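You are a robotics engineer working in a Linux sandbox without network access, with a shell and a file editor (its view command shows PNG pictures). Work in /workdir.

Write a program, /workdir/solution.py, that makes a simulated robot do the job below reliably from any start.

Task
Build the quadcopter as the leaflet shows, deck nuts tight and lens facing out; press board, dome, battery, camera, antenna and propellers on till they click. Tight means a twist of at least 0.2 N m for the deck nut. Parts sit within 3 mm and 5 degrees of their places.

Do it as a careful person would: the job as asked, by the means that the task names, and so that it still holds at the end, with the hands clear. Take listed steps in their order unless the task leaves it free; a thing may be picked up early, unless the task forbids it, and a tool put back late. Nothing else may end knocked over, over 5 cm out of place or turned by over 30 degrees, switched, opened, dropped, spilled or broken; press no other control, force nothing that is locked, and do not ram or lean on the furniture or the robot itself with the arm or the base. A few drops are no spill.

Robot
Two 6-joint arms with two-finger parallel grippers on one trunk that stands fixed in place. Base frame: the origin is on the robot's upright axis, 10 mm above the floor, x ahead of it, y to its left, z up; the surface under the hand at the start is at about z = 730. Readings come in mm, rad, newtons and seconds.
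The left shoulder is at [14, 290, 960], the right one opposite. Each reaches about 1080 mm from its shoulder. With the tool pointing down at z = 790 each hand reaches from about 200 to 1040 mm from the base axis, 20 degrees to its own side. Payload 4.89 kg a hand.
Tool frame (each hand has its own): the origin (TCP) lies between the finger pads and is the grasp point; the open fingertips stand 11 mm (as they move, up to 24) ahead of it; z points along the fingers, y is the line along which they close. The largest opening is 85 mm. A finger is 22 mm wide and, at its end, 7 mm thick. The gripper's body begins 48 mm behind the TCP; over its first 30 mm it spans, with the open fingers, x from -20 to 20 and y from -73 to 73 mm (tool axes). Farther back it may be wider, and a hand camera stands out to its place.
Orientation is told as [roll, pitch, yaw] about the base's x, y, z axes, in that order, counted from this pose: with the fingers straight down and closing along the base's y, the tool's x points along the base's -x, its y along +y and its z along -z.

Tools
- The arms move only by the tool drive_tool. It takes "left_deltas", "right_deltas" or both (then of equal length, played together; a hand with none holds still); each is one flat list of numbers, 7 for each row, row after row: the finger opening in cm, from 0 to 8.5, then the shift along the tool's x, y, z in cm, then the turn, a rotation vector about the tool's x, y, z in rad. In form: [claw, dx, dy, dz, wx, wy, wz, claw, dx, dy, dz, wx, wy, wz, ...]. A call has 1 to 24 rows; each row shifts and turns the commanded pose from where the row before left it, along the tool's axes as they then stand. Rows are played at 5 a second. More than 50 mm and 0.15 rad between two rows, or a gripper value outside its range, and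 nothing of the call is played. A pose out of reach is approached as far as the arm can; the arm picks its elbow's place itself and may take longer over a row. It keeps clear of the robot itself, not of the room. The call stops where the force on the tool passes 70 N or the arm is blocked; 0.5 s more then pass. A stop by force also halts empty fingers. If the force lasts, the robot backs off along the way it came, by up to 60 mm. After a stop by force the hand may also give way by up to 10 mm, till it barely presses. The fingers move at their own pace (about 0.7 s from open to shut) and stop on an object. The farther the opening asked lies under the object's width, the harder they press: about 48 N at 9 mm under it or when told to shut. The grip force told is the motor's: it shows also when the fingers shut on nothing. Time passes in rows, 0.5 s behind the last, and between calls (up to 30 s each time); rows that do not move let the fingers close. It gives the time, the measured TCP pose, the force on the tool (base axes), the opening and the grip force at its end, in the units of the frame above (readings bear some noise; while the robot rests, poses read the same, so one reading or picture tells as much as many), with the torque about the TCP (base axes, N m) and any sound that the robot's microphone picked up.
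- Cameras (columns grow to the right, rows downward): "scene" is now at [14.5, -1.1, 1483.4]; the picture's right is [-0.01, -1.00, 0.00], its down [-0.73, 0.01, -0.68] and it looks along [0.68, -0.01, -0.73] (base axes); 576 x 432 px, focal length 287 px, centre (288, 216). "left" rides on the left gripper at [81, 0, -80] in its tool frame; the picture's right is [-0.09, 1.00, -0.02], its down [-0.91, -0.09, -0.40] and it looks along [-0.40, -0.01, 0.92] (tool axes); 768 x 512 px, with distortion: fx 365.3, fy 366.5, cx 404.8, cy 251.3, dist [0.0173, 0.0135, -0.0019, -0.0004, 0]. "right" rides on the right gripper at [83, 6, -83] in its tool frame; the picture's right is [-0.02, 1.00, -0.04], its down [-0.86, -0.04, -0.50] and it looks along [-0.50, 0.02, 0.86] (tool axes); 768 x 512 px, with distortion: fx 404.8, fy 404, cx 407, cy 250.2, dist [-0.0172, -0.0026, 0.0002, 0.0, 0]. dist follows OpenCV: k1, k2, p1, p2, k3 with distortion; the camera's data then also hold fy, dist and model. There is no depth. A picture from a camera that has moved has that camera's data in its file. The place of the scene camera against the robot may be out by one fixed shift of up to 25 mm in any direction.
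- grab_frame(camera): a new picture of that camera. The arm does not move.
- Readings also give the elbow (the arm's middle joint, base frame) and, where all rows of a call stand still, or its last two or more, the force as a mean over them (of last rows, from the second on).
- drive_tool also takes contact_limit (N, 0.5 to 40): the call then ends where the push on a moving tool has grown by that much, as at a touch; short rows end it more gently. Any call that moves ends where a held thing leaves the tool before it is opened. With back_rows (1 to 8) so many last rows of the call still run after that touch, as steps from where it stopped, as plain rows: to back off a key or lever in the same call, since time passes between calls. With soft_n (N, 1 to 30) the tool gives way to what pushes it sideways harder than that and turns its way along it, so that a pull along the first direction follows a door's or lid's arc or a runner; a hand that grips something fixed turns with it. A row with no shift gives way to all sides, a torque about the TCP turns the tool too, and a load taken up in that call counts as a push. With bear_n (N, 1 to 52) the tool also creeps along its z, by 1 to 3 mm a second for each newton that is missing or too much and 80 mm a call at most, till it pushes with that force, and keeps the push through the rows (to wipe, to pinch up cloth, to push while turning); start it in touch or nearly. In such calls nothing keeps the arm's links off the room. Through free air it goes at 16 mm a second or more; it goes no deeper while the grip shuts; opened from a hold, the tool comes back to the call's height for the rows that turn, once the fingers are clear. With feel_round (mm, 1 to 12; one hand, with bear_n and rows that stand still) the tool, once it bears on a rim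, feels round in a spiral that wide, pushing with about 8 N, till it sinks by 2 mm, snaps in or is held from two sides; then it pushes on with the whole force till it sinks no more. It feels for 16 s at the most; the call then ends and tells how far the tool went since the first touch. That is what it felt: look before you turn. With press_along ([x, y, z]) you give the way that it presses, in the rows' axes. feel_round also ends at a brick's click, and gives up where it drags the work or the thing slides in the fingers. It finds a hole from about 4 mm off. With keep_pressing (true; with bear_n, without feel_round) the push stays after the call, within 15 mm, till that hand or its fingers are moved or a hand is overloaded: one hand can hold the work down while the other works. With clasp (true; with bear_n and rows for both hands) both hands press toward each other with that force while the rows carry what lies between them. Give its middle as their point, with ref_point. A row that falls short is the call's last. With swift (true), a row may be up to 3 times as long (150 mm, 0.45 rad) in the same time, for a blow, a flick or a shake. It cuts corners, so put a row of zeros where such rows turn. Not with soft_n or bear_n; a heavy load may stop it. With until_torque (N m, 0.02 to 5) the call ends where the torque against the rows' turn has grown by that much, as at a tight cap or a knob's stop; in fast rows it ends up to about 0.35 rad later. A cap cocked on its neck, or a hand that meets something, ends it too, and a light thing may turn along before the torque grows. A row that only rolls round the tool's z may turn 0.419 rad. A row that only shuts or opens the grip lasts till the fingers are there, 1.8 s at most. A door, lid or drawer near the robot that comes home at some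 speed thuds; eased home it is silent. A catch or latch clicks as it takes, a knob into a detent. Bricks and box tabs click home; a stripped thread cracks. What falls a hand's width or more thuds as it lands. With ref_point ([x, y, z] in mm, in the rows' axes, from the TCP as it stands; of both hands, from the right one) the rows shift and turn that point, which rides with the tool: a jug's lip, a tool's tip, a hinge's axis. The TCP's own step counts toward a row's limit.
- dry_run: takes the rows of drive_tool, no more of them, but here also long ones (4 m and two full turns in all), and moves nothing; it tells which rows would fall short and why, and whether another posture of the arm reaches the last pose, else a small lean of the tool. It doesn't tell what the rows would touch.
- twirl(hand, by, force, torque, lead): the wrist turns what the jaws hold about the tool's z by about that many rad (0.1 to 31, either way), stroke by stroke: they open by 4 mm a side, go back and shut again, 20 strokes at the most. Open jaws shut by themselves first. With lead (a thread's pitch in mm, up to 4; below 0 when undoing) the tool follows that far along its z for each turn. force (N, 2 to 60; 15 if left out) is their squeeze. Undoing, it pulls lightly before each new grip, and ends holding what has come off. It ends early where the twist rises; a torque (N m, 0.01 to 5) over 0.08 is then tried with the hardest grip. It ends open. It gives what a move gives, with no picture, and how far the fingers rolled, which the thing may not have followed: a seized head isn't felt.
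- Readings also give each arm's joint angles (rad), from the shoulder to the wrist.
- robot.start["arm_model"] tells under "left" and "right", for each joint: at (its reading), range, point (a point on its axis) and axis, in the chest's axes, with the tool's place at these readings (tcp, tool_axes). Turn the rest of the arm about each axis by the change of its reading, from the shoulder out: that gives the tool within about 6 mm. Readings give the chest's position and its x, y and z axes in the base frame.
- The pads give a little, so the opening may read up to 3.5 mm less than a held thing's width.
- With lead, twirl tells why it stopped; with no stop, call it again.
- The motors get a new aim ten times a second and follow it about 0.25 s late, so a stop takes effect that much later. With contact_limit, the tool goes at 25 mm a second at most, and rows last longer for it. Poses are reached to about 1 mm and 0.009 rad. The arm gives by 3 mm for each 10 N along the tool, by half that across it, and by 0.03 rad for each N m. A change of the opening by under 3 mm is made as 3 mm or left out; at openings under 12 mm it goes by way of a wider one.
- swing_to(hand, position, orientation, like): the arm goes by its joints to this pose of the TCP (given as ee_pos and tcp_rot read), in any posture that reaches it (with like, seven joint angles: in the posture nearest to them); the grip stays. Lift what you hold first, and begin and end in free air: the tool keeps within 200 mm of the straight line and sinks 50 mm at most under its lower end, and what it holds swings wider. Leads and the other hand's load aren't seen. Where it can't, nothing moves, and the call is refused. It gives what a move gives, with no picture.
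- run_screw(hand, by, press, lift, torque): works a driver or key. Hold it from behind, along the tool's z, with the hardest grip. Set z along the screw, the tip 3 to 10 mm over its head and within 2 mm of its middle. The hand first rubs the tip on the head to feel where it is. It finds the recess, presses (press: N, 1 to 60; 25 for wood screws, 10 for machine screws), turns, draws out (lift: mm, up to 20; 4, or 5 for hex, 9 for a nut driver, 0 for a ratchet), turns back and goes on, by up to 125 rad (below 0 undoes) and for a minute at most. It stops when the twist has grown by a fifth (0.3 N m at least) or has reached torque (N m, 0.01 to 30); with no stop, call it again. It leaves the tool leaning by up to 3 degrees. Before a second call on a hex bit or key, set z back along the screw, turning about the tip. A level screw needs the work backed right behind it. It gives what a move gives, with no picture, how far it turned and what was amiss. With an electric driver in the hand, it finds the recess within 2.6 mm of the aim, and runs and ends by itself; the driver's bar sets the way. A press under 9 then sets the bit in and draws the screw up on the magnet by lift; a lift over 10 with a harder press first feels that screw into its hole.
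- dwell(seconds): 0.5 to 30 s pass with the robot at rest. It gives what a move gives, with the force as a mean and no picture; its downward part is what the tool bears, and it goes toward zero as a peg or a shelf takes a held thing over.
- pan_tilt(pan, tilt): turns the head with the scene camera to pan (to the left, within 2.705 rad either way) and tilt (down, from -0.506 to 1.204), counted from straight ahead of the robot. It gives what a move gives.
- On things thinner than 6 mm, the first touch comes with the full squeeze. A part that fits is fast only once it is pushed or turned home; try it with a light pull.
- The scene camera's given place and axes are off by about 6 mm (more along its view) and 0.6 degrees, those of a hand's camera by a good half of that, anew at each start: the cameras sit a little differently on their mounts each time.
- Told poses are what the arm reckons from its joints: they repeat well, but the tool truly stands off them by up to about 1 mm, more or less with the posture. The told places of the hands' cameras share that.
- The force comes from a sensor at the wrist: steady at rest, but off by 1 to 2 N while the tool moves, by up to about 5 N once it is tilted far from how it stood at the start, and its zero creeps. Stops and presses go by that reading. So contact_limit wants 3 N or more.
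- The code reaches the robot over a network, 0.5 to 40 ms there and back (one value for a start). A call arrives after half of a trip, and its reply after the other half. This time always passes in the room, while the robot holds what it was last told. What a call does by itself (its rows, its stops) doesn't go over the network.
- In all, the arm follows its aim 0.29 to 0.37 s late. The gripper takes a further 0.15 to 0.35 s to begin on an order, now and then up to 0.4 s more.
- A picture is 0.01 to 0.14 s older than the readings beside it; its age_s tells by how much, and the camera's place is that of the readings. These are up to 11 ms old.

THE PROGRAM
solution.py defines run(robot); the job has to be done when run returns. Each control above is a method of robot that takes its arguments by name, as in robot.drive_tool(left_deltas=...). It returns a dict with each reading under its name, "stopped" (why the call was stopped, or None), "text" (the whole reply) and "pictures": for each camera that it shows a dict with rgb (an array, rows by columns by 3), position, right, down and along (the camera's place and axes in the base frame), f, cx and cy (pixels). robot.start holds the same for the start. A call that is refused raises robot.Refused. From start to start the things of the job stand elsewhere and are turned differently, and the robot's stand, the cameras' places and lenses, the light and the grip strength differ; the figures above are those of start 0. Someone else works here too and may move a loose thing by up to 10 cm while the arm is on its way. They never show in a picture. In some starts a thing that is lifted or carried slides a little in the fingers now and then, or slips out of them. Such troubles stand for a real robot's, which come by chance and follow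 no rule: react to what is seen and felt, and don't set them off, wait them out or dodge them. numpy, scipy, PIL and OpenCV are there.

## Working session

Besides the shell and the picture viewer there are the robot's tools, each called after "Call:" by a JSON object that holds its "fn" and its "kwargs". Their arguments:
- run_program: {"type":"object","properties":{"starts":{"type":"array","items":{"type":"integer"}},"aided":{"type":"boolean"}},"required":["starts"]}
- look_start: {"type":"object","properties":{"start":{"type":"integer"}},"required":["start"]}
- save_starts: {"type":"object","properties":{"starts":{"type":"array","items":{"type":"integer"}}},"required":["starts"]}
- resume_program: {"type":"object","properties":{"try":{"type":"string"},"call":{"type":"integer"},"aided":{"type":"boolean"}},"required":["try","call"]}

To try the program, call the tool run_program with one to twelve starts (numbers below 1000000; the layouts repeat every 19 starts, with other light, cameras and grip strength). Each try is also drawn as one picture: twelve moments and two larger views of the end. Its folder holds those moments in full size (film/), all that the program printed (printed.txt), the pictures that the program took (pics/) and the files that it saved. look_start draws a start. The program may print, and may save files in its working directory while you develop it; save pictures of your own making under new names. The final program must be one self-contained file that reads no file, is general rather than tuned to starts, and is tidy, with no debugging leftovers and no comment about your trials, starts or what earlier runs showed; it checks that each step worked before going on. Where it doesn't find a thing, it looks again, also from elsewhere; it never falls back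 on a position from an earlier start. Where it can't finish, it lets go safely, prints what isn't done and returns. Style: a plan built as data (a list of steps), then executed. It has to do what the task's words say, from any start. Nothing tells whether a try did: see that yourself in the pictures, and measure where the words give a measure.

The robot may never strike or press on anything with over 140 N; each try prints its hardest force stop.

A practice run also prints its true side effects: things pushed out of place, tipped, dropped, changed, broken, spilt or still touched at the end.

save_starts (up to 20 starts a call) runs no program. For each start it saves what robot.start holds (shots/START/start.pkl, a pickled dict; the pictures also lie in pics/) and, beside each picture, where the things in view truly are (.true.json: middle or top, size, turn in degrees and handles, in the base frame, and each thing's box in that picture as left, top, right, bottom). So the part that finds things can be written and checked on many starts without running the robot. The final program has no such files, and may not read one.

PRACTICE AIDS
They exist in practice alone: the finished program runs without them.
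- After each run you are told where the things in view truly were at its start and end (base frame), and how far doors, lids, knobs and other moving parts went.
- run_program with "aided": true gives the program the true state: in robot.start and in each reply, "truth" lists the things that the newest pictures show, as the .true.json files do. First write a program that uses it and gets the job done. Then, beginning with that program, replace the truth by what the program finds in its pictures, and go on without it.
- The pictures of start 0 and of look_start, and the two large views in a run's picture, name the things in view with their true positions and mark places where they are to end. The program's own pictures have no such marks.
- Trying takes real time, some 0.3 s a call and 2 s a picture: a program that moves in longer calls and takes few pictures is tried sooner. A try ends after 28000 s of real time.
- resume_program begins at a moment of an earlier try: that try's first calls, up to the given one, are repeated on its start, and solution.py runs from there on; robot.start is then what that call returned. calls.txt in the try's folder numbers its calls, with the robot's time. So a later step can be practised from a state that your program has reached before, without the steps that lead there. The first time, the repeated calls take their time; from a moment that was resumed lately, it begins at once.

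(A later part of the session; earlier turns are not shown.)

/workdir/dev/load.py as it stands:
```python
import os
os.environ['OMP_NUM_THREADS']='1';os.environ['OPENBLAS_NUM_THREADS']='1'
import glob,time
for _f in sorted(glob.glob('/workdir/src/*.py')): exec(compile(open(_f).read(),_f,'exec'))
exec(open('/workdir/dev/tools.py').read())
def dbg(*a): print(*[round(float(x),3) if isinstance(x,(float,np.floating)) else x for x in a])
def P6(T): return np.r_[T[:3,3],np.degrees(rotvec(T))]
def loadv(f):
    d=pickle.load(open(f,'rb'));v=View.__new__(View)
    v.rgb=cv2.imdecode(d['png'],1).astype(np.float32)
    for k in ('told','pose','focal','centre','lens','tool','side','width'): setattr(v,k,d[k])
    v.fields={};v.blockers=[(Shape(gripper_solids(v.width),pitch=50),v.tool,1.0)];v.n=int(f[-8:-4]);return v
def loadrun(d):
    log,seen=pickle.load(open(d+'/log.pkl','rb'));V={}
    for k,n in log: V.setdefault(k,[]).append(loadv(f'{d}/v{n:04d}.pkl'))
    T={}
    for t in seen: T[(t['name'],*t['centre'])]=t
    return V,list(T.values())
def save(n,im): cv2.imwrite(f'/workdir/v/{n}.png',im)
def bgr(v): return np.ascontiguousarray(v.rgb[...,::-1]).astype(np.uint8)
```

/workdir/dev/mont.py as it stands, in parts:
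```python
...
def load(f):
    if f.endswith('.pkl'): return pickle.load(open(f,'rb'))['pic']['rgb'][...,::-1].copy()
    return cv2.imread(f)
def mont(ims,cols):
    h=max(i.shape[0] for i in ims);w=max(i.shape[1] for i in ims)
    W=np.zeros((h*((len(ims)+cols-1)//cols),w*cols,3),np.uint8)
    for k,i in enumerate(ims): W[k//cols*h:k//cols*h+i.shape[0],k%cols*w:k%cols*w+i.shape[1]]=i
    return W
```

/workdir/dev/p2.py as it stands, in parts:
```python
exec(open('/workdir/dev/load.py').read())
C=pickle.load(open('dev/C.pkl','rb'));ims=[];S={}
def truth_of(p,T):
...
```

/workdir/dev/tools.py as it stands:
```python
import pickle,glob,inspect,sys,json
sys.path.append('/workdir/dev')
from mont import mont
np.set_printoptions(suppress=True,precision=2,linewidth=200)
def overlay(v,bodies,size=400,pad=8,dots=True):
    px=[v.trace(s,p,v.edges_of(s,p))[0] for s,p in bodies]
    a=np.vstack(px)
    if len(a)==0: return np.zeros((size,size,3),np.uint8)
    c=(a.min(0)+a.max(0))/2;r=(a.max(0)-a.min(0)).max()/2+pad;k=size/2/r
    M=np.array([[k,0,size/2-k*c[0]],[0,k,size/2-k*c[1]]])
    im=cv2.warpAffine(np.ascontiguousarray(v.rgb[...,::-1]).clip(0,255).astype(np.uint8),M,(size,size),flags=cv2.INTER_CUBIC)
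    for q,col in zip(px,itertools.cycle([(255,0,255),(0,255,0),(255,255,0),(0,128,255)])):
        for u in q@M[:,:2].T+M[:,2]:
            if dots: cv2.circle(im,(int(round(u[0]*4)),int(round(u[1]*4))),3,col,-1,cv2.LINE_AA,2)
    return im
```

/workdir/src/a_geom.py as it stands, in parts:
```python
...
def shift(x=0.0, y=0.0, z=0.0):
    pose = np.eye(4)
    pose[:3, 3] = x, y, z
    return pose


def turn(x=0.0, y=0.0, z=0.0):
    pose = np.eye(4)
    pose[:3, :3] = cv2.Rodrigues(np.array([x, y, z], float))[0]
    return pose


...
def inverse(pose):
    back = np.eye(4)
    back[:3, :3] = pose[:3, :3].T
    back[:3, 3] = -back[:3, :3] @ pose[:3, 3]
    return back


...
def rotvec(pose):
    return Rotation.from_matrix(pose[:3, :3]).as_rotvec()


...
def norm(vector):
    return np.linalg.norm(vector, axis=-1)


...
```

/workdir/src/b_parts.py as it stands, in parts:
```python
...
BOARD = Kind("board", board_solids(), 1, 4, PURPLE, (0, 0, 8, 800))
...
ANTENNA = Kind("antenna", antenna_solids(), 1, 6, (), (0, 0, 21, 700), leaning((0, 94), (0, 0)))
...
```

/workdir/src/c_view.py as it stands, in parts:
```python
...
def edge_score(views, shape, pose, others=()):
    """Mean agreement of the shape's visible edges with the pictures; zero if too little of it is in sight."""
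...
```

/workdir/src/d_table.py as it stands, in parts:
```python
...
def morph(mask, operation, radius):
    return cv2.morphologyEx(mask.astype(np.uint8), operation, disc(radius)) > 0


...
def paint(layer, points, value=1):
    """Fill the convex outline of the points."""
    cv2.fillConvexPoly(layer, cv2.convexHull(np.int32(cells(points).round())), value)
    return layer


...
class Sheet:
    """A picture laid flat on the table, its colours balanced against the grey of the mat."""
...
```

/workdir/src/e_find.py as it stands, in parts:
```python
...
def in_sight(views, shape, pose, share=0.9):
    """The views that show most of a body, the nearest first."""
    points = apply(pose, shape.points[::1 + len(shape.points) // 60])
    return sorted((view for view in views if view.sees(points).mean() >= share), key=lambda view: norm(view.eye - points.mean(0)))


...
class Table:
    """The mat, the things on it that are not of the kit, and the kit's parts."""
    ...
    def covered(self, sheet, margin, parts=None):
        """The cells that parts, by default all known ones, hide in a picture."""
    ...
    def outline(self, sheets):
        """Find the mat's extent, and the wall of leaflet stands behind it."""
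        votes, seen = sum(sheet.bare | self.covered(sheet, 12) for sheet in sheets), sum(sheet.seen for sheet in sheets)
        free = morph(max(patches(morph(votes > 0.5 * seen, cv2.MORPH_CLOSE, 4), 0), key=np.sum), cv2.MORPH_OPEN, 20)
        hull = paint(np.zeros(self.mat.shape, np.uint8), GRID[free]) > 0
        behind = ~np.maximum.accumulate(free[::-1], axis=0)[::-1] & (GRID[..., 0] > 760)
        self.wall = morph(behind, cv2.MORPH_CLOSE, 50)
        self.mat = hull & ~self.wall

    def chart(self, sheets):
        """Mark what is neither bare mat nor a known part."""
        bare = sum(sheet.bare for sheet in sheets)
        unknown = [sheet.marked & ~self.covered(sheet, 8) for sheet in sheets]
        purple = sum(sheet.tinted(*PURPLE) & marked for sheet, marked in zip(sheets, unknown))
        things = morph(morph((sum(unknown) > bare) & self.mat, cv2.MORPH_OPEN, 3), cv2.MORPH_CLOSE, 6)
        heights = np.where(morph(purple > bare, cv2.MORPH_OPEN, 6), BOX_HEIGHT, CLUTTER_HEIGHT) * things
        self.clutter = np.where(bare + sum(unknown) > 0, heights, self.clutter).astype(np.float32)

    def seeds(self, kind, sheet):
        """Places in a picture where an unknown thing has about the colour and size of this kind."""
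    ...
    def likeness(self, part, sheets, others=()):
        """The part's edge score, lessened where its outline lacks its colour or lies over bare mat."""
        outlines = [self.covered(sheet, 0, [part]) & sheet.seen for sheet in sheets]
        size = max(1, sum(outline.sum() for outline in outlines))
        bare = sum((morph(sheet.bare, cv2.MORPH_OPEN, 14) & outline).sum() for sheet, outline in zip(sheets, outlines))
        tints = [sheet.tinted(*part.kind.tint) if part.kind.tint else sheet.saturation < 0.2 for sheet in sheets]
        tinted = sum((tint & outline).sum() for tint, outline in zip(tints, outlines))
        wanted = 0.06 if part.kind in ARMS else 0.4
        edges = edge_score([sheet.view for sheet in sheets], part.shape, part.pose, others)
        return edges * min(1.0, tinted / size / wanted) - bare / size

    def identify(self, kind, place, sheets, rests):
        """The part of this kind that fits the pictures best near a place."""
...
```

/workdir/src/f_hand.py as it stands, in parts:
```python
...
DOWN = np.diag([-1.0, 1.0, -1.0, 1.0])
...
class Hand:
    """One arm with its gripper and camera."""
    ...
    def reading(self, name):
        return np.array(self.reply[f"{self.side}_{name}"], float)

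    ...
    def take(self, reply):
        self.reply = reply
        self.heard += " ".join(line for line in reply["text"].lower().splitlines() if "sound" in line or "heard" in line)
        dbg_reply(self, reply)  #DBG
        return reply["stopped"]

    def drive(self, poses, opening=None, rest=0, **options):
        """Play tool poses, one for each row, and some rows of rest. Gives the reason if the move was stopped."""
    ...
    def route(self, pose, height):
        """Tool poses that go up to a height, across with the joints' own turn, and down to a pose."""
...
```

View /workdir/v/m1.png

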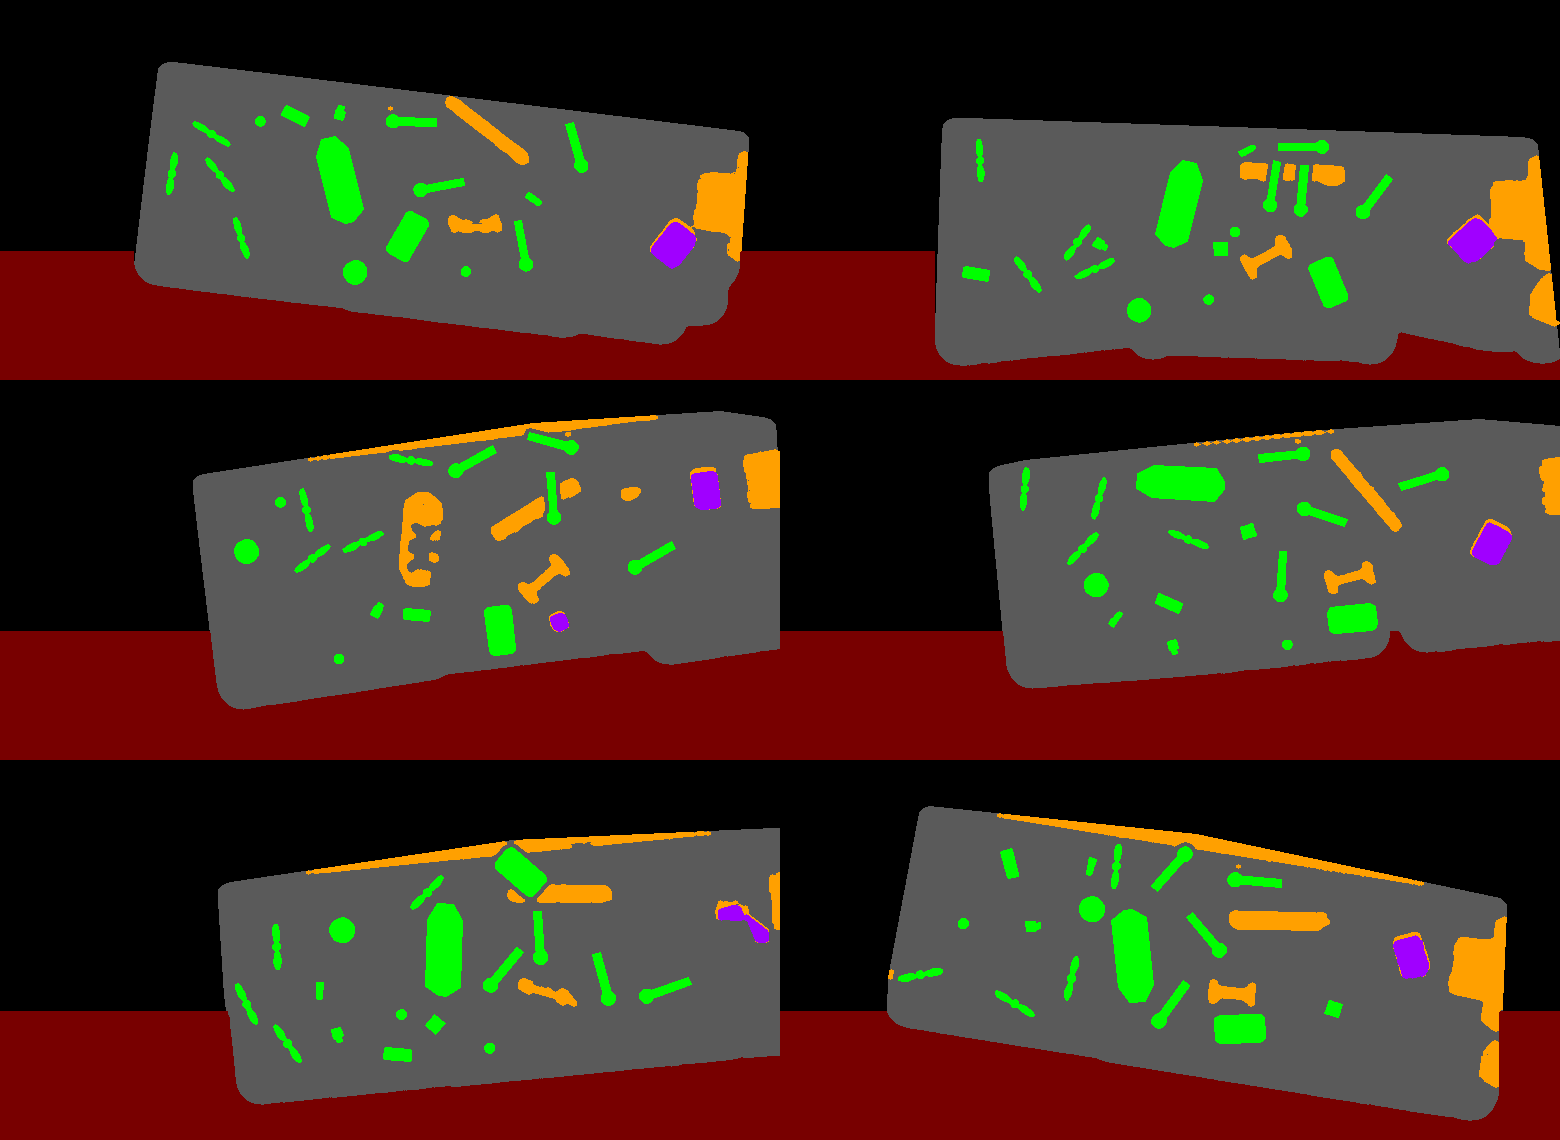

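```bash
cd /workdir && python3 - <<'EOF'
s=open('/workdir/src/e_find.py').read()
a=s.index('        votes, seen = sum(sheet.bare |');b=s.index('    def chart')
s=s[:a]+'''        seen = sum(sheet.seen for sheet in sheets)
        bare = morph(sum(sheet.bare for sheet in sheets) > 0.5 * seen, cv2.MORPH_CLOSE, 4)
        free = morph(bare | (sum(self.covered(sheet, 14) & sheet.seen for sheet in sheets) > 0.4 * seen), cv2.MORPH_OPEN, 20)
        behind = ~np.maximum.accumulate(free[::-1], axis=0)[::-1] & (GRID[..., 0] > 760)
        self.mat = paint(np.zeros(self.mat.shape, np.uint8), GRID[morph(bare, cv2.MORPH_OPEN, 20)]) > 0
        self.wall = morph(behind & (self.mat[GRID[:, 0, 0] > 760].any(0) | (seen == 0)), cv2.MORPH_CLOSE, 50)

'''+s[b:]
s=s.replace("return edges * min(1.0, tinted / size / wanted) - bare / size","return float(edges * min(1.0, tinted / size / wanted) - max(0.0, bare / size - 0.15))")
open('/workdir/src/e_find.py','w').write(s)
EOF
cat > dev/p3.py <<'EOF'
exec(open('/workdir/dev/load.py').read())
C=pickle.load(open('dev/C.pkl','rb'));ims=[];CANDS=[];o=[]
for n in (25,21):
  d=f'runs/010_start{n}';V,T=loadrun(d)
  for v in V['survey']: v.pose=v.told@C[d,v.side][0]
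  _,fr,sc=C[d,'right'];tb=Table(fr[2,3],sc)
  sheets=[Sheet(v,tb.z) for v in V['survey']];tb.outline(sheets)
  for K in (BOARD,ANTENNA):
    pl=np.array([t for t in T if K.name in t['name']][0]['centre'][:2])
    print([(i,(p-pl).round()) for i,s in enumerate(sheets) for p in tb.seeds(K,s) if norm(p-pl)<40])
    p=tb.identify(K,pl,sheets,K.rests);print(p.score)
    vs=in_sight(V['survey'],p.shape,p.pose)[:3];print([round(edge_score([v],p.shape,p.pose),2) for v in vs])
    o+=[overlay(v,[(p.shape,p.pose)],260) for v in (vs*3)[:3]]
save('m1',mont(o,6))
EOF
python3 dev/p3.py
```

```text
[(2, array([ 1., -1.])), (3, array([-3.,  4.])), (6, array([ 0., -0.])), (7, array([-0.,  0.])), (9, array([1., 2.])), (10, array([-0.,  0.])), (11, array([ 3., 11.]))]
0.3145512653497625
[0.39, 0.26, 0.31]
[(3, array([-10., -14.])), (10, array([-8., -3.])), (11, array([-7.,  6.]))]
0.4309333279970717
[0.58, 0.4, 0.31]
[]
0.0
[0.16, 0.14, 0.08]
[(2, array([ 2., -0.])), (3, array([-3., -7.])), (6, array([-1., 11.])), (7, array([2., 1.])), (9, array([-4., -5.])), (10, array([-9.,  4.])), (11, array([-5., 19.]))]
0.572927569225265
[0.58, 0.56, 0.58]
```

View /workdir/v/m1.png

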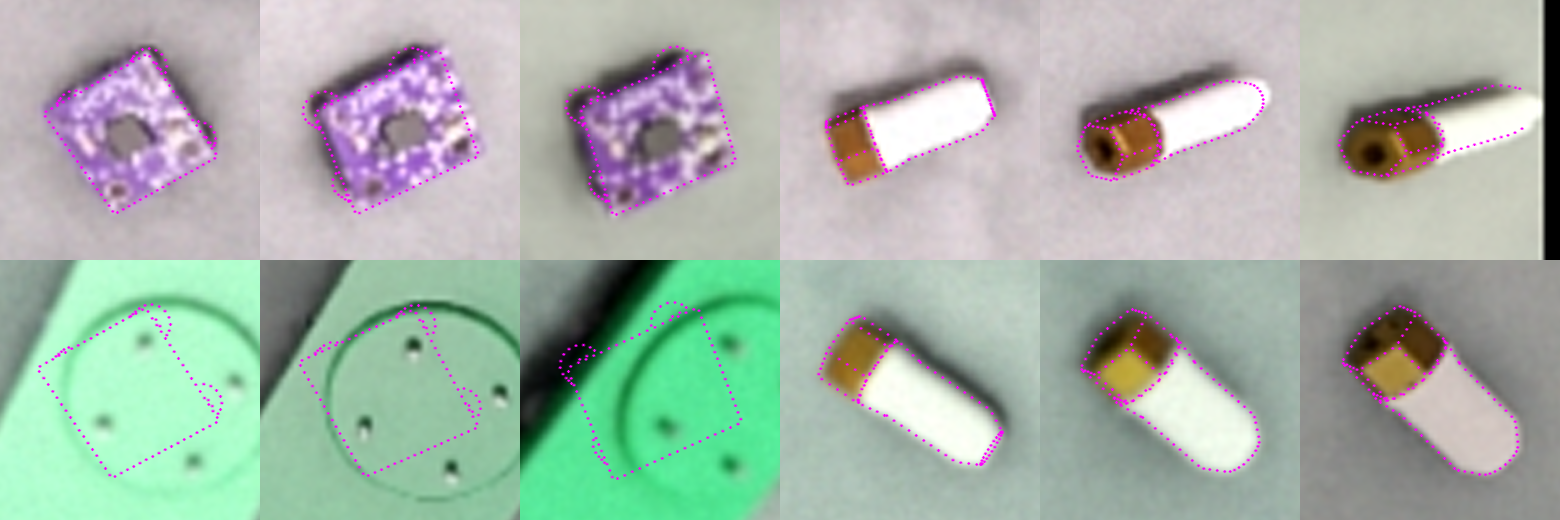

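```bash
cd /workdir && for r in 007 008; do echo == $r; tail -n 28 runs/${r}_start0/solution.py | cut -c1-220; head -n 50 runs/${r}_start0/printed.txt | cut -c1-130; done
```

```text
== 007
        if nut:
            h.drive([],rest=5,bear_n=4);dbg('gap',gap())
            r=robot.twirl(hand='right',by=31,force=20,torque=0.3,lead=0.8);h.take(r);h.resync();dbg('gap',gap())
            h.opening=h.width
        elif press:
            for f in (10,20,30,40,50):
                h.heard='';h.drive([],rest=7,bear_n=f);dbg('press',f,gap(),h.heard)
                if 'click' in h.heard:break
            h.line(h.pose,speed=60)
        h.grip(w*S+8);h.line(h.aim@shift(z=-45),speed=100,rest=1);V=h.look()
        f2=align([V],SH['frame'],fr,4,1,.2 if nut else .03,others=[(s,fr@p,0) for s,p in built[1:]])
        fr=refine([V],[(s,f2@p) for s,p in built],[5,5,.5,.002,.002,.1],others=[(sh,f2@seat,1)])
        p=refine([V],[(sh,fr@seat)],[.3,.3,3,.05,.05,.1]);dbg('AFTER',n,P6(fr),P6(inverse(fr@seat)@p),edge_score([V],sh,p))
        built.append((sh,seat))
    def armp(x,y,a): return shift(x,y,ZT)@turn(z=d(a))@shift(-36.7,0,2.1)@turn(y=d(-8.9))
    flat=lambda x,y,a:shift(x,y,ZT)@turn(z=d(a))
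    aseat=lambda a:turn(z=d(a))@shift(30.5,0,14)
    mount('arm',armp(770,58,-91),G(48,1,16,0),16,aseat(135),7.5)
    mount('arm',armp(676,31,-19),G(48,1,16,0),16,aseat(45),7.5)
    mount('arm',armp(692,376,64),G(48,1,16,0),16,aseat(-45),7.5)
    mount('cam',flat(782,-212.4,169.5),G(0,7,20,0),20,shift(68,0,14),4.8,press=1)
    mount('arm',armp(547,11,92),G(48,1,16,0),16,aseat(-135),7.5)
    mount('plate',flat(676,-112,-45.6),G(0,.8,56,0),56,shift(0,0,22),10.5)
    mount('board',flat(847,103,-34),G(0,1.5,28,0),28,shift(0,0,31),6,press=1)
    mount('dome',flat(572,-195,0),G(0,4,50,0),50,shift(0,0,27),5,press=1)
    mount('batt',flat(741,-334,108),G(0,7,56,-np.pi/2),56,shift(-69,0,14)@turn(z=np.pi/2),4.8,press=1)
    mount('yp',flat(680.8,-250.4,-25),G(0,1.5,16,0),16,turn(z=d(45))@shift(-110,0,38.2),7.8,press=1)
    mount('nut',flat(650,262,0),G(0,5,20,0),20,shift(-39,0,27),5.5,nut=True)
[1]     . l 3.7 [299.8 600.  949.8] F [0.2 0.2 0.3] Tz 0.01 w 85.1 0.0  
Traceback (most recent call last):
  File "solution.py", line 671, in run
    g=G(-8,3,70,0);held=pick('frame',fr,g,70)
                        ~~~~^^^^^^^^^^^^^^^^^
  File "solution.py", line 661, in pick
    go(h,Tl,opening=w*S+12);A=h.look()
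    ~~^^^^^^^^^^^^^^^^^^^^^
  File "solution.py", line 654, in go
    def go(h,p,**k): h.drive(h.route(p,ZT+110),rest=1,**k)
                             ~~~~~~~^^^^^^^^^^
  File "solution.py", line 609, in route
    raise Setback("a pose is out of reach")
<run_path>.Setback: a pose is out of reach
== 008
        if nut:
            h.drive([],rest=5,bear_n=4);dbg('gap',gap())
            r=robot.twirl(hand='right',by=31,force=20,torque=0.3,lead=0.8);h.take(r);h.resync();dbg('gap',gap())
            h.opening=h.width
        elif press:
            for f in (10,20,30,40,50):
                h.heard='';h.drive([],rest=7,bear_n=f);dbg('press',f,gap(),h.heard)
                if 'click' in h.heard:break
            h.line(h.pose,speed=60)
        h.grip(w*S+8);h.line(h.aim@shift(z=-45),speed=100,rest=1);V=h.look()
        f2=align([V],SH['frame'],fr,4,1,.2 if nut else .03,others=[(s,fr@p,0) for s,p in built[1:]])
        fr=refine([V],[(s,f2@p) for s,p in built],[5,5,.5,.002,.002,.1],others=[(sh,f2@seat,1)])
        p=refine([V],[(sh,fr@seat)],[.3,.3,3,.05,.05,.1]);dbg('AFTER',n,P6(fr),P6(inverse(fr@seat)@p),edge_score([V],sh,p))
        built.append((sh,seat))
    def armp(x,y,a): return shift(x,y,ZT)@turn(z=d(a))@shift(-36.7,0,2.1)@turn(y=d(-8.9))
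    flat=lambda x,y,a:shift(x,y,ZT)@turn(z=d(a))
    aseat=lambda a:turn(z=d(a))@shift(30.5,0,14)
    mount('arm',armp(770,58,-91),G(48,1,16,0),16,aseat(135),7.5)
    mount('arm',armp(676,31,-19),G(48,1,16,0),16,aseat(45),7.5)
    mount('arm',armp(690,180,0),G(48,1,16,0),16,aseat(-45),7.5)
    mount('cam',flat(782,-212.4,169.5),G(0,7,20,0),20,shift(68,0,14),4.8,press=1)
    mount('arm',armp(547,11,92),G(48,1,16,0),16,aseat(-135),7.5)
    mount('plate',flat(676,-112,-45.6),G(0,.8,56,0),56,shift(0,0,22),10.5)
    mount('board',flat(600,50,-34),G(0,1.5,28,0),28,shift(0,0,31),6,press=1)
    mount('dome',flat(572,-195,0),G(0,4,50,0),50,shift(0,0,27),5,press=1)
    mount('batt',flat(741,-334,108),G(0,7,56,-np.pi/2),56,shift(-69,0,14)@turn(z=np.pi/2),4.8,press=1)
    mount('yp',flat(680.8,-250.4,-25),G(0,1.5,16,0),16,turn(z=d(45))@shift(-110,0,38.2),7.8,press=1)
    mount('nut',flat(700,120,0),G(0,5,20,0),20,shift(-39,0,27),5.5,nut=True)
[1]     . l 3.7 [299.4 599.8 949.8] F [ 0.1 -0.4  0.2] Tz 0.02 w 85.1 0.0  
[2]     . l 8.7 [846.9 102.1 755.6] F [-0.3 -0.3  1. ] Tz 0.01 w 40.7 0.0  
[3]     . l 10.8 [846.9 102.1 755.8] F [-0.6 -0.3  1.1] Tz 0.02 w 27.3 48.0  
[4]     . l 14.0 [600.   50.2 755.9] F [-0.1 -0.3  1.3] Tz 0.02 w 27.3 47.7  
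[5]     . l 15.8 [600.   50.2 755.9] F [ 0.  -0.4  1. ] Tz 0.01 w 41.1 0.1  
[6]     . l 19.1 [651.3 261.5 758.4] F [-0.1 -0.4  0.1] Tz 0.03 w 34.3 0.0  
[7]     . l 21.1 [651.2 261.5 758.6] F [ 0.  -0.3  0.3] Tz 0.03 w 18.7 47.5  
[8]     . l 24.0 [700.1 120.1 758.3] F [0.1 0.2 1.5] Tz 0.01 w 18.7 47.8  
[9]     . l 25.8 [700.1 120.1 758.3] F [0.4 0.4 0.5] Tz 0.01 w 34.3 0.1  
[10]     . l 29.7 [692.8 376.5 763.5] F [-0.1 -0.6  0.8] Tz 0.02 w 30.4 0.0  
[11]     . l 31.7 [692.8 376.5 763.6] F [ 0.2 -0.4  0.9] Tz 0.03 w 15.6 47.8  
[12]     . l 35.3 [690.  180.4 763.6] F [-0.1 -0.3  2.3] Tz 0.02 w 15.6 48.2  
[13]     . l 37.2 [689.9 180.2 762.5] F [0.  0.  0.4] Tz 0.02 w 30.4 0.1  
[14]     . l 41.5 [299.3 598.7 949.6] F [ 0.4 -1.   0.5] Tz 0.0 w 30.4 0.1  
[15]     . r 44.5 [902.5 -96.1 853. ] F [-0.5 -0.3 -0.1] Tz 0.01 w 81.2 0.0  
[16] frame A [854.9  -78.9  730.6    0.     0.    -7.55] 0.479
[17]     . r 46.4 [846.7 -78.1 774.8] F [-0.1  0.1  0.5] Tz 0.0 w 81.2 0.1  
[18] frame AB [854.9  -78.9  730.6    0.    -0.    -7.55] 0.493
[19]     . r 48.1 [846.6 -78.1 749.9] F [ 0.  -0.3  0.4] Tz 0.01 w 81.2 0.1  
[20]     . r 50.0 [847.4 -77.9 750.2] F [-0.9 -0.4  0.7] Tz 0.0 w 68.4 47.9  
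[21] frame C [854.9  -78.9  730.6    0.    -0.    -7.55] 0.237 inhand [-0.57 -0.1  -0.56 -0.13  0.11  0.06]
[22]     . r 51.4 [847.3 -77.8 774.4] F [ 0.  -0.3 -1. ] Tz 0.0 w 68.4 48.1  
[23]     . r 53.2 [ 837.7 -100.   757.9] F [-0.1 -0.1  0. ] Tz 0.03 w 68.4 47.1  
[24]     . r 54.6 [ 837.5 -100.3  750.1] F [-1.3  0.1  0.9] Tz 0.0 w 68.4 47.6 stopped in row 1 (right hand): the force on the too
[25]     . r 56.5 [ 837.5 -100.3  750.2] F [-0.2 -0.4 -0.1] Tz 0.01 w 80.1 0.0  
[26]     . r 57.3 [ 838.  -100.3  780. ] F [ 0.2 -0.3  0.2] Tz 0.0 w 80.1 0.0  
[26] ===== arm
[27]     . r 61.0 [774.  131.3 853.5] F [ 0.1 -0.7  0.1] Tz 0.02 w 27.5 0.0  
[28] arm A [771.31  94.03 733.44  -7.32  -6.98 -90.87] 0.9
[29]     . r 62.8 [772.   54.9 790.5] F [-0.1 -0.3  0.7] Tz 0.01 w 27.5 0.0  
[30] arm AB [771.41  94.48 733.44  -7.28  -7.03 -90.86] 0.715
[31]     . r 64.6 [770.6  53.1 765.2] F [-0.3 -0.3  0.8] Tz 0.03 w 27.5 0.1  
[32]     . r 66.6 [770.6  51.9 765.1] F [-0.5  0.1  0.6] Tz 0.03 w 15.6 47.6  
[33] arm C [771.41  94.48 733.44  -7.28  -7.03 -90.86] 0.652 inhand [-0.08  0.    0.22  0.04  0.15  0.03]
[34]     . r 67.9 [770.4  52.4 790.1] F [-0.1  0.   0.1] Tz 0.01 w 15.6 47.7  
[35]     . r 73.0 [790.6 -45.6 790.3] F [-0.2  0.  -0.2] Tz 0.03 w 15.6 47.7  
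[36] frame [ 846.06 -100.61  730.85   -0.01    0.     -0.21] 0.344 held change [-0.  0.  0.  0.  0. -0.] 0.64
[37]     . r 74.5 [792.5 -45.6 777.6] F [-0.4 -0.5  0.3] Tz 0.02 w 15.6 47.7  
[37] above [-0.19 -0.93  8.43 -0.2  -0.14  0.14]
[38]     . r 75.8 [792.1 -45.5 776.4] F [-0.1 -0.3  0.2] Tz 0.03 w 15.6 47.8 stopped in row 4 (right hand): the force on the tool 
[38] gap [ 0.14 -0.6   7.27 -0.14 -0.09  0.03]
[39]     . r 77.7 [792.  -45.4 776.3] F [-0.3 -0.2  0.2] Tz 0.03 w 24.4 0.0  
[40]     . r 79.1 [792.1 -45.6 821.4] F [ 0.  -0.2 -0.1] Tz 0.0 w 24.4 0.0  
[41] AFTER arm [ 846.06 -100.61  730.85   -0.01    0.     -0.21] [ 0. -0. -0. -0. -0.  0.] 0.266
[41] ===== arm
[42]     . r 80.9 [744.2   3.1 854.3] F [ 0.1 -0.5  0.2] Tz 0.01 w 27.3 0.1  
[43] arm A [641.3   42.95 732.7   -1.48  -8.82 -18.96] 0.62
[44]     . r 82.7 [678.2  30.  788.2] F [ 0.  -0.3  0.5] Tz 0.01 w 27.3 0.1  
[45] arm AB [641.3   42.95 732.7   -1.48  -8.82 -18.96] 0.353
[46]     . r 84.5 [681.8  29.  764.2] F [-0.1 -0.4  0.6] Tz 0.03 w 27.3 0.1  
```

```bash
cd /workdir && cat > dev/dbg.py <<'EOF'

import pickle as _pk, time as _tm
_C=[0];CANDS=[]
_LOG=open('log.txt','w')
def dbg(*a):
    with np.printoptions(suppress=True,precision=2,linewidth=250):
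        print(f'[{_C[0]}]',*[round(float(x),3) if isinstance(x,(float,np.floating)) else x for x in a],flush=True,file=_LOG)
def dbg_reply(h,r):
    _C[0]+=1
    ex={k:v for k,v in r.items() if k in ('heard','fingers rolled','strokes') or (k not in h.robot.start and 'allow' not in k and 'mean force' not in k and k!='truth' and not k.startswith('stopped in'))}
    dbg('    .',h.side[0],r['clock'],h.reading('ee_pos'),'F',h.force,'Tz',h.reading('torque')[2],'w',h.width,r[h.side+'_grasp_force'],(r['stopped'] or '').split(': ',1)[-1][:70],ex or '')
def dbg_view(h,v):
    _C[0]+=1;v.n=_C[0]
    _pk.dump(dict(png=cv2.imencode('.png',v.rgb.astype(np.uint8))[1],told=v.told,pose=v.pose,focal=v.focal,centre=v.centre,lens=v.lens,tool=v.tool,width=h.width,side=h.side),open(f'v{_C[0]:04d}.pkl','wb'))
def P6(T): return np.r_[T[:3,3],np.degrees(rotvec(T))]
EOF
cat > dev/t3.py <<'EOF'

def run(robot):
    np.set_printoptions(suppress=True,precision=1,linewidth=250)
    h=Hand(robot,'right');h.drive(h.route(shift(600,-100,850)@turn(z=.5)@DOWN,850),rest=2)
    def go(rows,**k): h.take(robot.drive_tool(right_deltas=[x for r in rows for x in [8.5,r[0]/10,r[1]/10,r[2]/10,0,0,0]],**k));return (inverse(p0)@h.pose)[:3,3]
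    for name,rows,k in (('step',[(.25,0,0)],{}),('soft',[(.25,0,0)],dict(soft_n=20)),('lim',[(.25,0,0)],dict(contact_limit=10)),('rest',[(0,0,0)],{}),('updown',[(0,0,-4),(0,0,4),(0,0,0)],{}),('side',[(3,0,0),(-3,0,0),(0,0,0)],{}),('stepz',[(.25,0,2)],{})):
        p0=h.pose;print(name);print(np.array([go(rows,**k) for _ in range(14)]).T)
EOF
cat src/a_geom.py src/c_view.py src/f_hand.py dev/dbg.py dev/t3.py | sed 's/^DOWN = /SIGNS=(1,-1)\nDOWN = /' > solution.py
```

```text
(no output)
```

Call:
{"fn": "run_program", "kwargs": {"starts": [0], "aided": true}}

```text
start 0: the program ran to its end; ended at 94 s after 99 calls; force stops 0; side effects: none; picture: runs/011_start0/film.png
truly, at the start (base frame, mm): quadcopter frame middle [844.0, -77.0, 746.0], turned 83.0 degrees; red motor arm middle [692.0, 376.0, 747.0], turned 64.0 degrees; yellow motor arm middle [676.0, 31.0, 747.0], turned -19.0 degrees; red motor arm middle [770.0, 58.0, 747.0], turned -91.0 degrees; yellow motor arm middle [547.0, 11.0, 747.0], turned 92.0 degrees; deck plate middle [676.0, -112.0, 738.0], turned -135.0 degrees; deck nut middle [885.0, 273.0, 737.0], turned -125.0 degrees; deck nut middle [650.0, 262.0, 737.0], turned 72.0 degrees; flight board middle [847.0, 103.0, 736.0], turned -124.0 degrees; clear dome middle [572.0, -195.0, 747.0], turned -22.0 degrees; flight battery middle [741.0, -334.0, 741.0], turned 108.0 degrees; flight camera middle [778.0, -211.0, 741.0], turned -100.0 degrees; stub antenna middle [632.0, -422.0, 737.0], turned 111.0 degrees; red propeller middle [513.0, -283.0, 738.0], turned -89.0 degrees; yellow propeller middle [680.0, -250.0, 738.0], turned -25.0 degrees; red propeller middle [837.0, -304.0, 738.0], turned -93.0 degrees
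truly, at the end (base frame, mm): quadcopter frame middle [844.0, -77.0, 746.0], turned 83.0 degrees; red motor arm middle [692.0, 376.0, 747.0], turned 64.0 degrees; yellow motor arm middle [676.0, 31.0, 747.0], turned -19.0 degrees; red motor arm middle [770.0, 58.0, 747.0], turned -91.0 degrees; yellow motor arm middle [547.0, 11.0, 747.0], turned 92.0 degrees; deck plate middle [676.0, -112.0, 738.0], turned -135.0 degrees; deck nut middle [885.0, 273.0, 737.0], turned -125.0 degrees; deck nut middle [650.0, 262.0, 737.0], turned 72.0 degrees; flight board middle [847.0, 103.0, 736.0], turned -124.0 degrees; clear dome middle [572.0, -195.0, 747.0], turned -22.0 degrees; flight battery middle [741.0, -334.0, 741.0], turned 108.0 degrees; flight camera middle [778.0, -211.0, 741.0], turned -100.0 degrees; stub antenna middle [632.0, -422.0, 737.0], turned 111.0 degrees; red propeller middle [513.0, -283.0, 738.0], turned -89.0 degrees; yellow propeller middle [680.0, -250.0, 738.0], turned -25.0 degrees; red propeller middle [837.0, -304.0, 738.0], turned -93.0 degrees
step
[[ 0.2  1.   1.   1.6  1.6  1.6  1.6  2.3  2.2  2.2  2.2  2.2  3.6  3.8]
 [-0.1  0.4  0.4 -0.7 -0.7 -0.7 -0.7 -0.  -0.1 -0.1 -0.1 -0.1 -0.3 -0.5]
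 [-0.  -0.3 -0.2 -0.2 -0.2 -0.2 -0.2 -0.   0.1  0.1  0.1  0.1 -0.2 -0.2]]
soft
[[ 0.   0.   0.   0.   0.   1.1  1.   1.   1.   1.1  1.2  2.   2.   2. ]
 [ 0.   0.   0.   0.   0.   0.5  0.4  0.4  0.4 -0.4 -0.4  0.3  0.3  0.3]
 [ 0.   0.   0.   0.   0.  -0.   0.1  0.1  0.1 -0.1 -0.  -0.1 -0.  -0. ]]
lim
[[ 0.   0.   0.3  1.1  1.4  1.5  1.5  1.5  2.3  2.4  2.4  2.4  2.4  2.4]
 [ 0.   0.   0.1  0.3 -0.5 -0.4 -0.4 -0.4 -0.1 -0.1 -0.1 -0.1 -0.1 -0.1]
 [ 0.   0.  -0.  -0.1  0.2  0.2  0.2  0.2 -0.1 -0.1 -0.1 -0.1 -0.1 -0.1]]
rest
[[0. 0. 0. 0. 0. 0. 0. 0. 0. 0. 0. 0. 0. 0.]
 [0. 0. 0. 0. 0. 0. 0. 0. 0. 0. 0. 0. 0. 0.]
 [0. 0. 0. 0. 0. 0. 0. 0. 0. 0. 0. 0. 0. 0.]]
updown
[[ 1.1  1.1  1.1  1.1  1.1  1.2  1.3  1.2  1.   1.1  1.   1.1  1.   1. ]
 [-0.2 -0.2 -0.1 -0.1 -0.1 -0.1 -0.   0.1 -0.1 -0.1 -0.   0.  -0.   0.1]
 [ 0.1  0.2  0.6  0.2  0.4  0.6 -0.   0.3  0.2  0.5  0.3  0.6  0.5  0.3]]
side
[[-0.  -0.3 -0.6 -0.4 -0.3 -0.4 -0.5 -0.4 -0.4 -0.5 -0.7 -0.7 -0.5 -0.6]
 [-0.1 -0.1 -0.1 -0.  -0.3 -0.  -0.1 -0.1 -0.2 -0.3 -0.2 -0.2 -0.4 -0.4]
 [ 0.1  0.1  0.5  0.5  0.5  0.5  0.5  0.5  0.4  0.5  0.5  0.5  0.4  0.5]]
stepz
[[-0.2  1.   1.   1.   0.7  1.2  2.3  2.4  2.5  2.4  2.4  2.4  2.4  2.7]
 [-0.1  0.5  0.3  0.5  0.4 -0.6  0.1  0.1 -0.   0.2  0.2  0.1  0.2  0.3]
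 [ 1.8  4.   6.1  7.1  9.4 11.2 13.4 15.4 17.4 19.4 21.4 23.2 25.4 27.4]]
```

```bash
cd /workdir && cut -d'[' -f3 runs/011_start0/log.txt | cut -d']' -f1 | uniq | head -60 | paste - - - - - -; cat runs/006_start0/printed.txt | cut -c1-160 | head -30
```

```text
600.  -99.5 849.4	599.9 -99.7 849.4	598.9 -99.6 849.7	598.9 -99.6 849.6	 598.9 -100.9  849.6	 598.  -100.6  849.4
 598.1 -100.6  849.3	 597.  -101.5  849.6	 596.9 -101.7  849.6	 595.7 -101.8  849.6	 595.8 -101.8  849.5	 596.1 -102.6  849.7
 596.  -102.6  849.6	 595.  -102.4  849.7	 595.  -102.4  849.6	 594.7 -102.5  849.6	 593.9 -102.6  849.7	 594.  -103.5  849.4
 593.9 -103.5  849.4	 593.  -103.6  849.7	 592.9 -103.6  849.7	 592.  -104.3  849.6	 592.  -104.3  849.5	 592.  -104.2  849.1
 592.  -104.2  849.5	 592.  -104.2  849.3	 591.9 -104.2  849.1	 591.8 -104.2  849.7	 591.8 -104.1  849.4	 592.1 -104.2  849.5
 592.  -104.2  849.2	 592.  -104.1  849.4	 591.9 -104.1  849.1	 592.  -104.1  849.2	 592.  -104.   849.4	 592.1 -104.1  849.3
 592.3 -103.9  849.3	 592.6 -103.8  848.9	 592.4 -103.8  848.9	 592.4 -104.1  848.9	 592.4 -103.8  848.9	 592.5 -103.8  848.9
 592.4 -103.9  848.9	 592.5 -104.   849. 	 592.6 -104.   848.9	 592.7 -103.9  848.9	 592.7 -103.8  848.9	 592.6 -104.1  849. 
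 592.7 -104.1  848.9	 592.9 -104.1  847.1	 591.6 -104.1  844.9	 591.7 -104.3  842.8	 591.6 -104.1  841.8	 591.9 -104.   839.5
 591.9 -105.2  837.7	 590.6 -105.1  835.5	 590.5 -105.1  833.5	 590.5 -105.3  831.5	 590.5 -105.   829.5	 590.5 -105.   827.5
```

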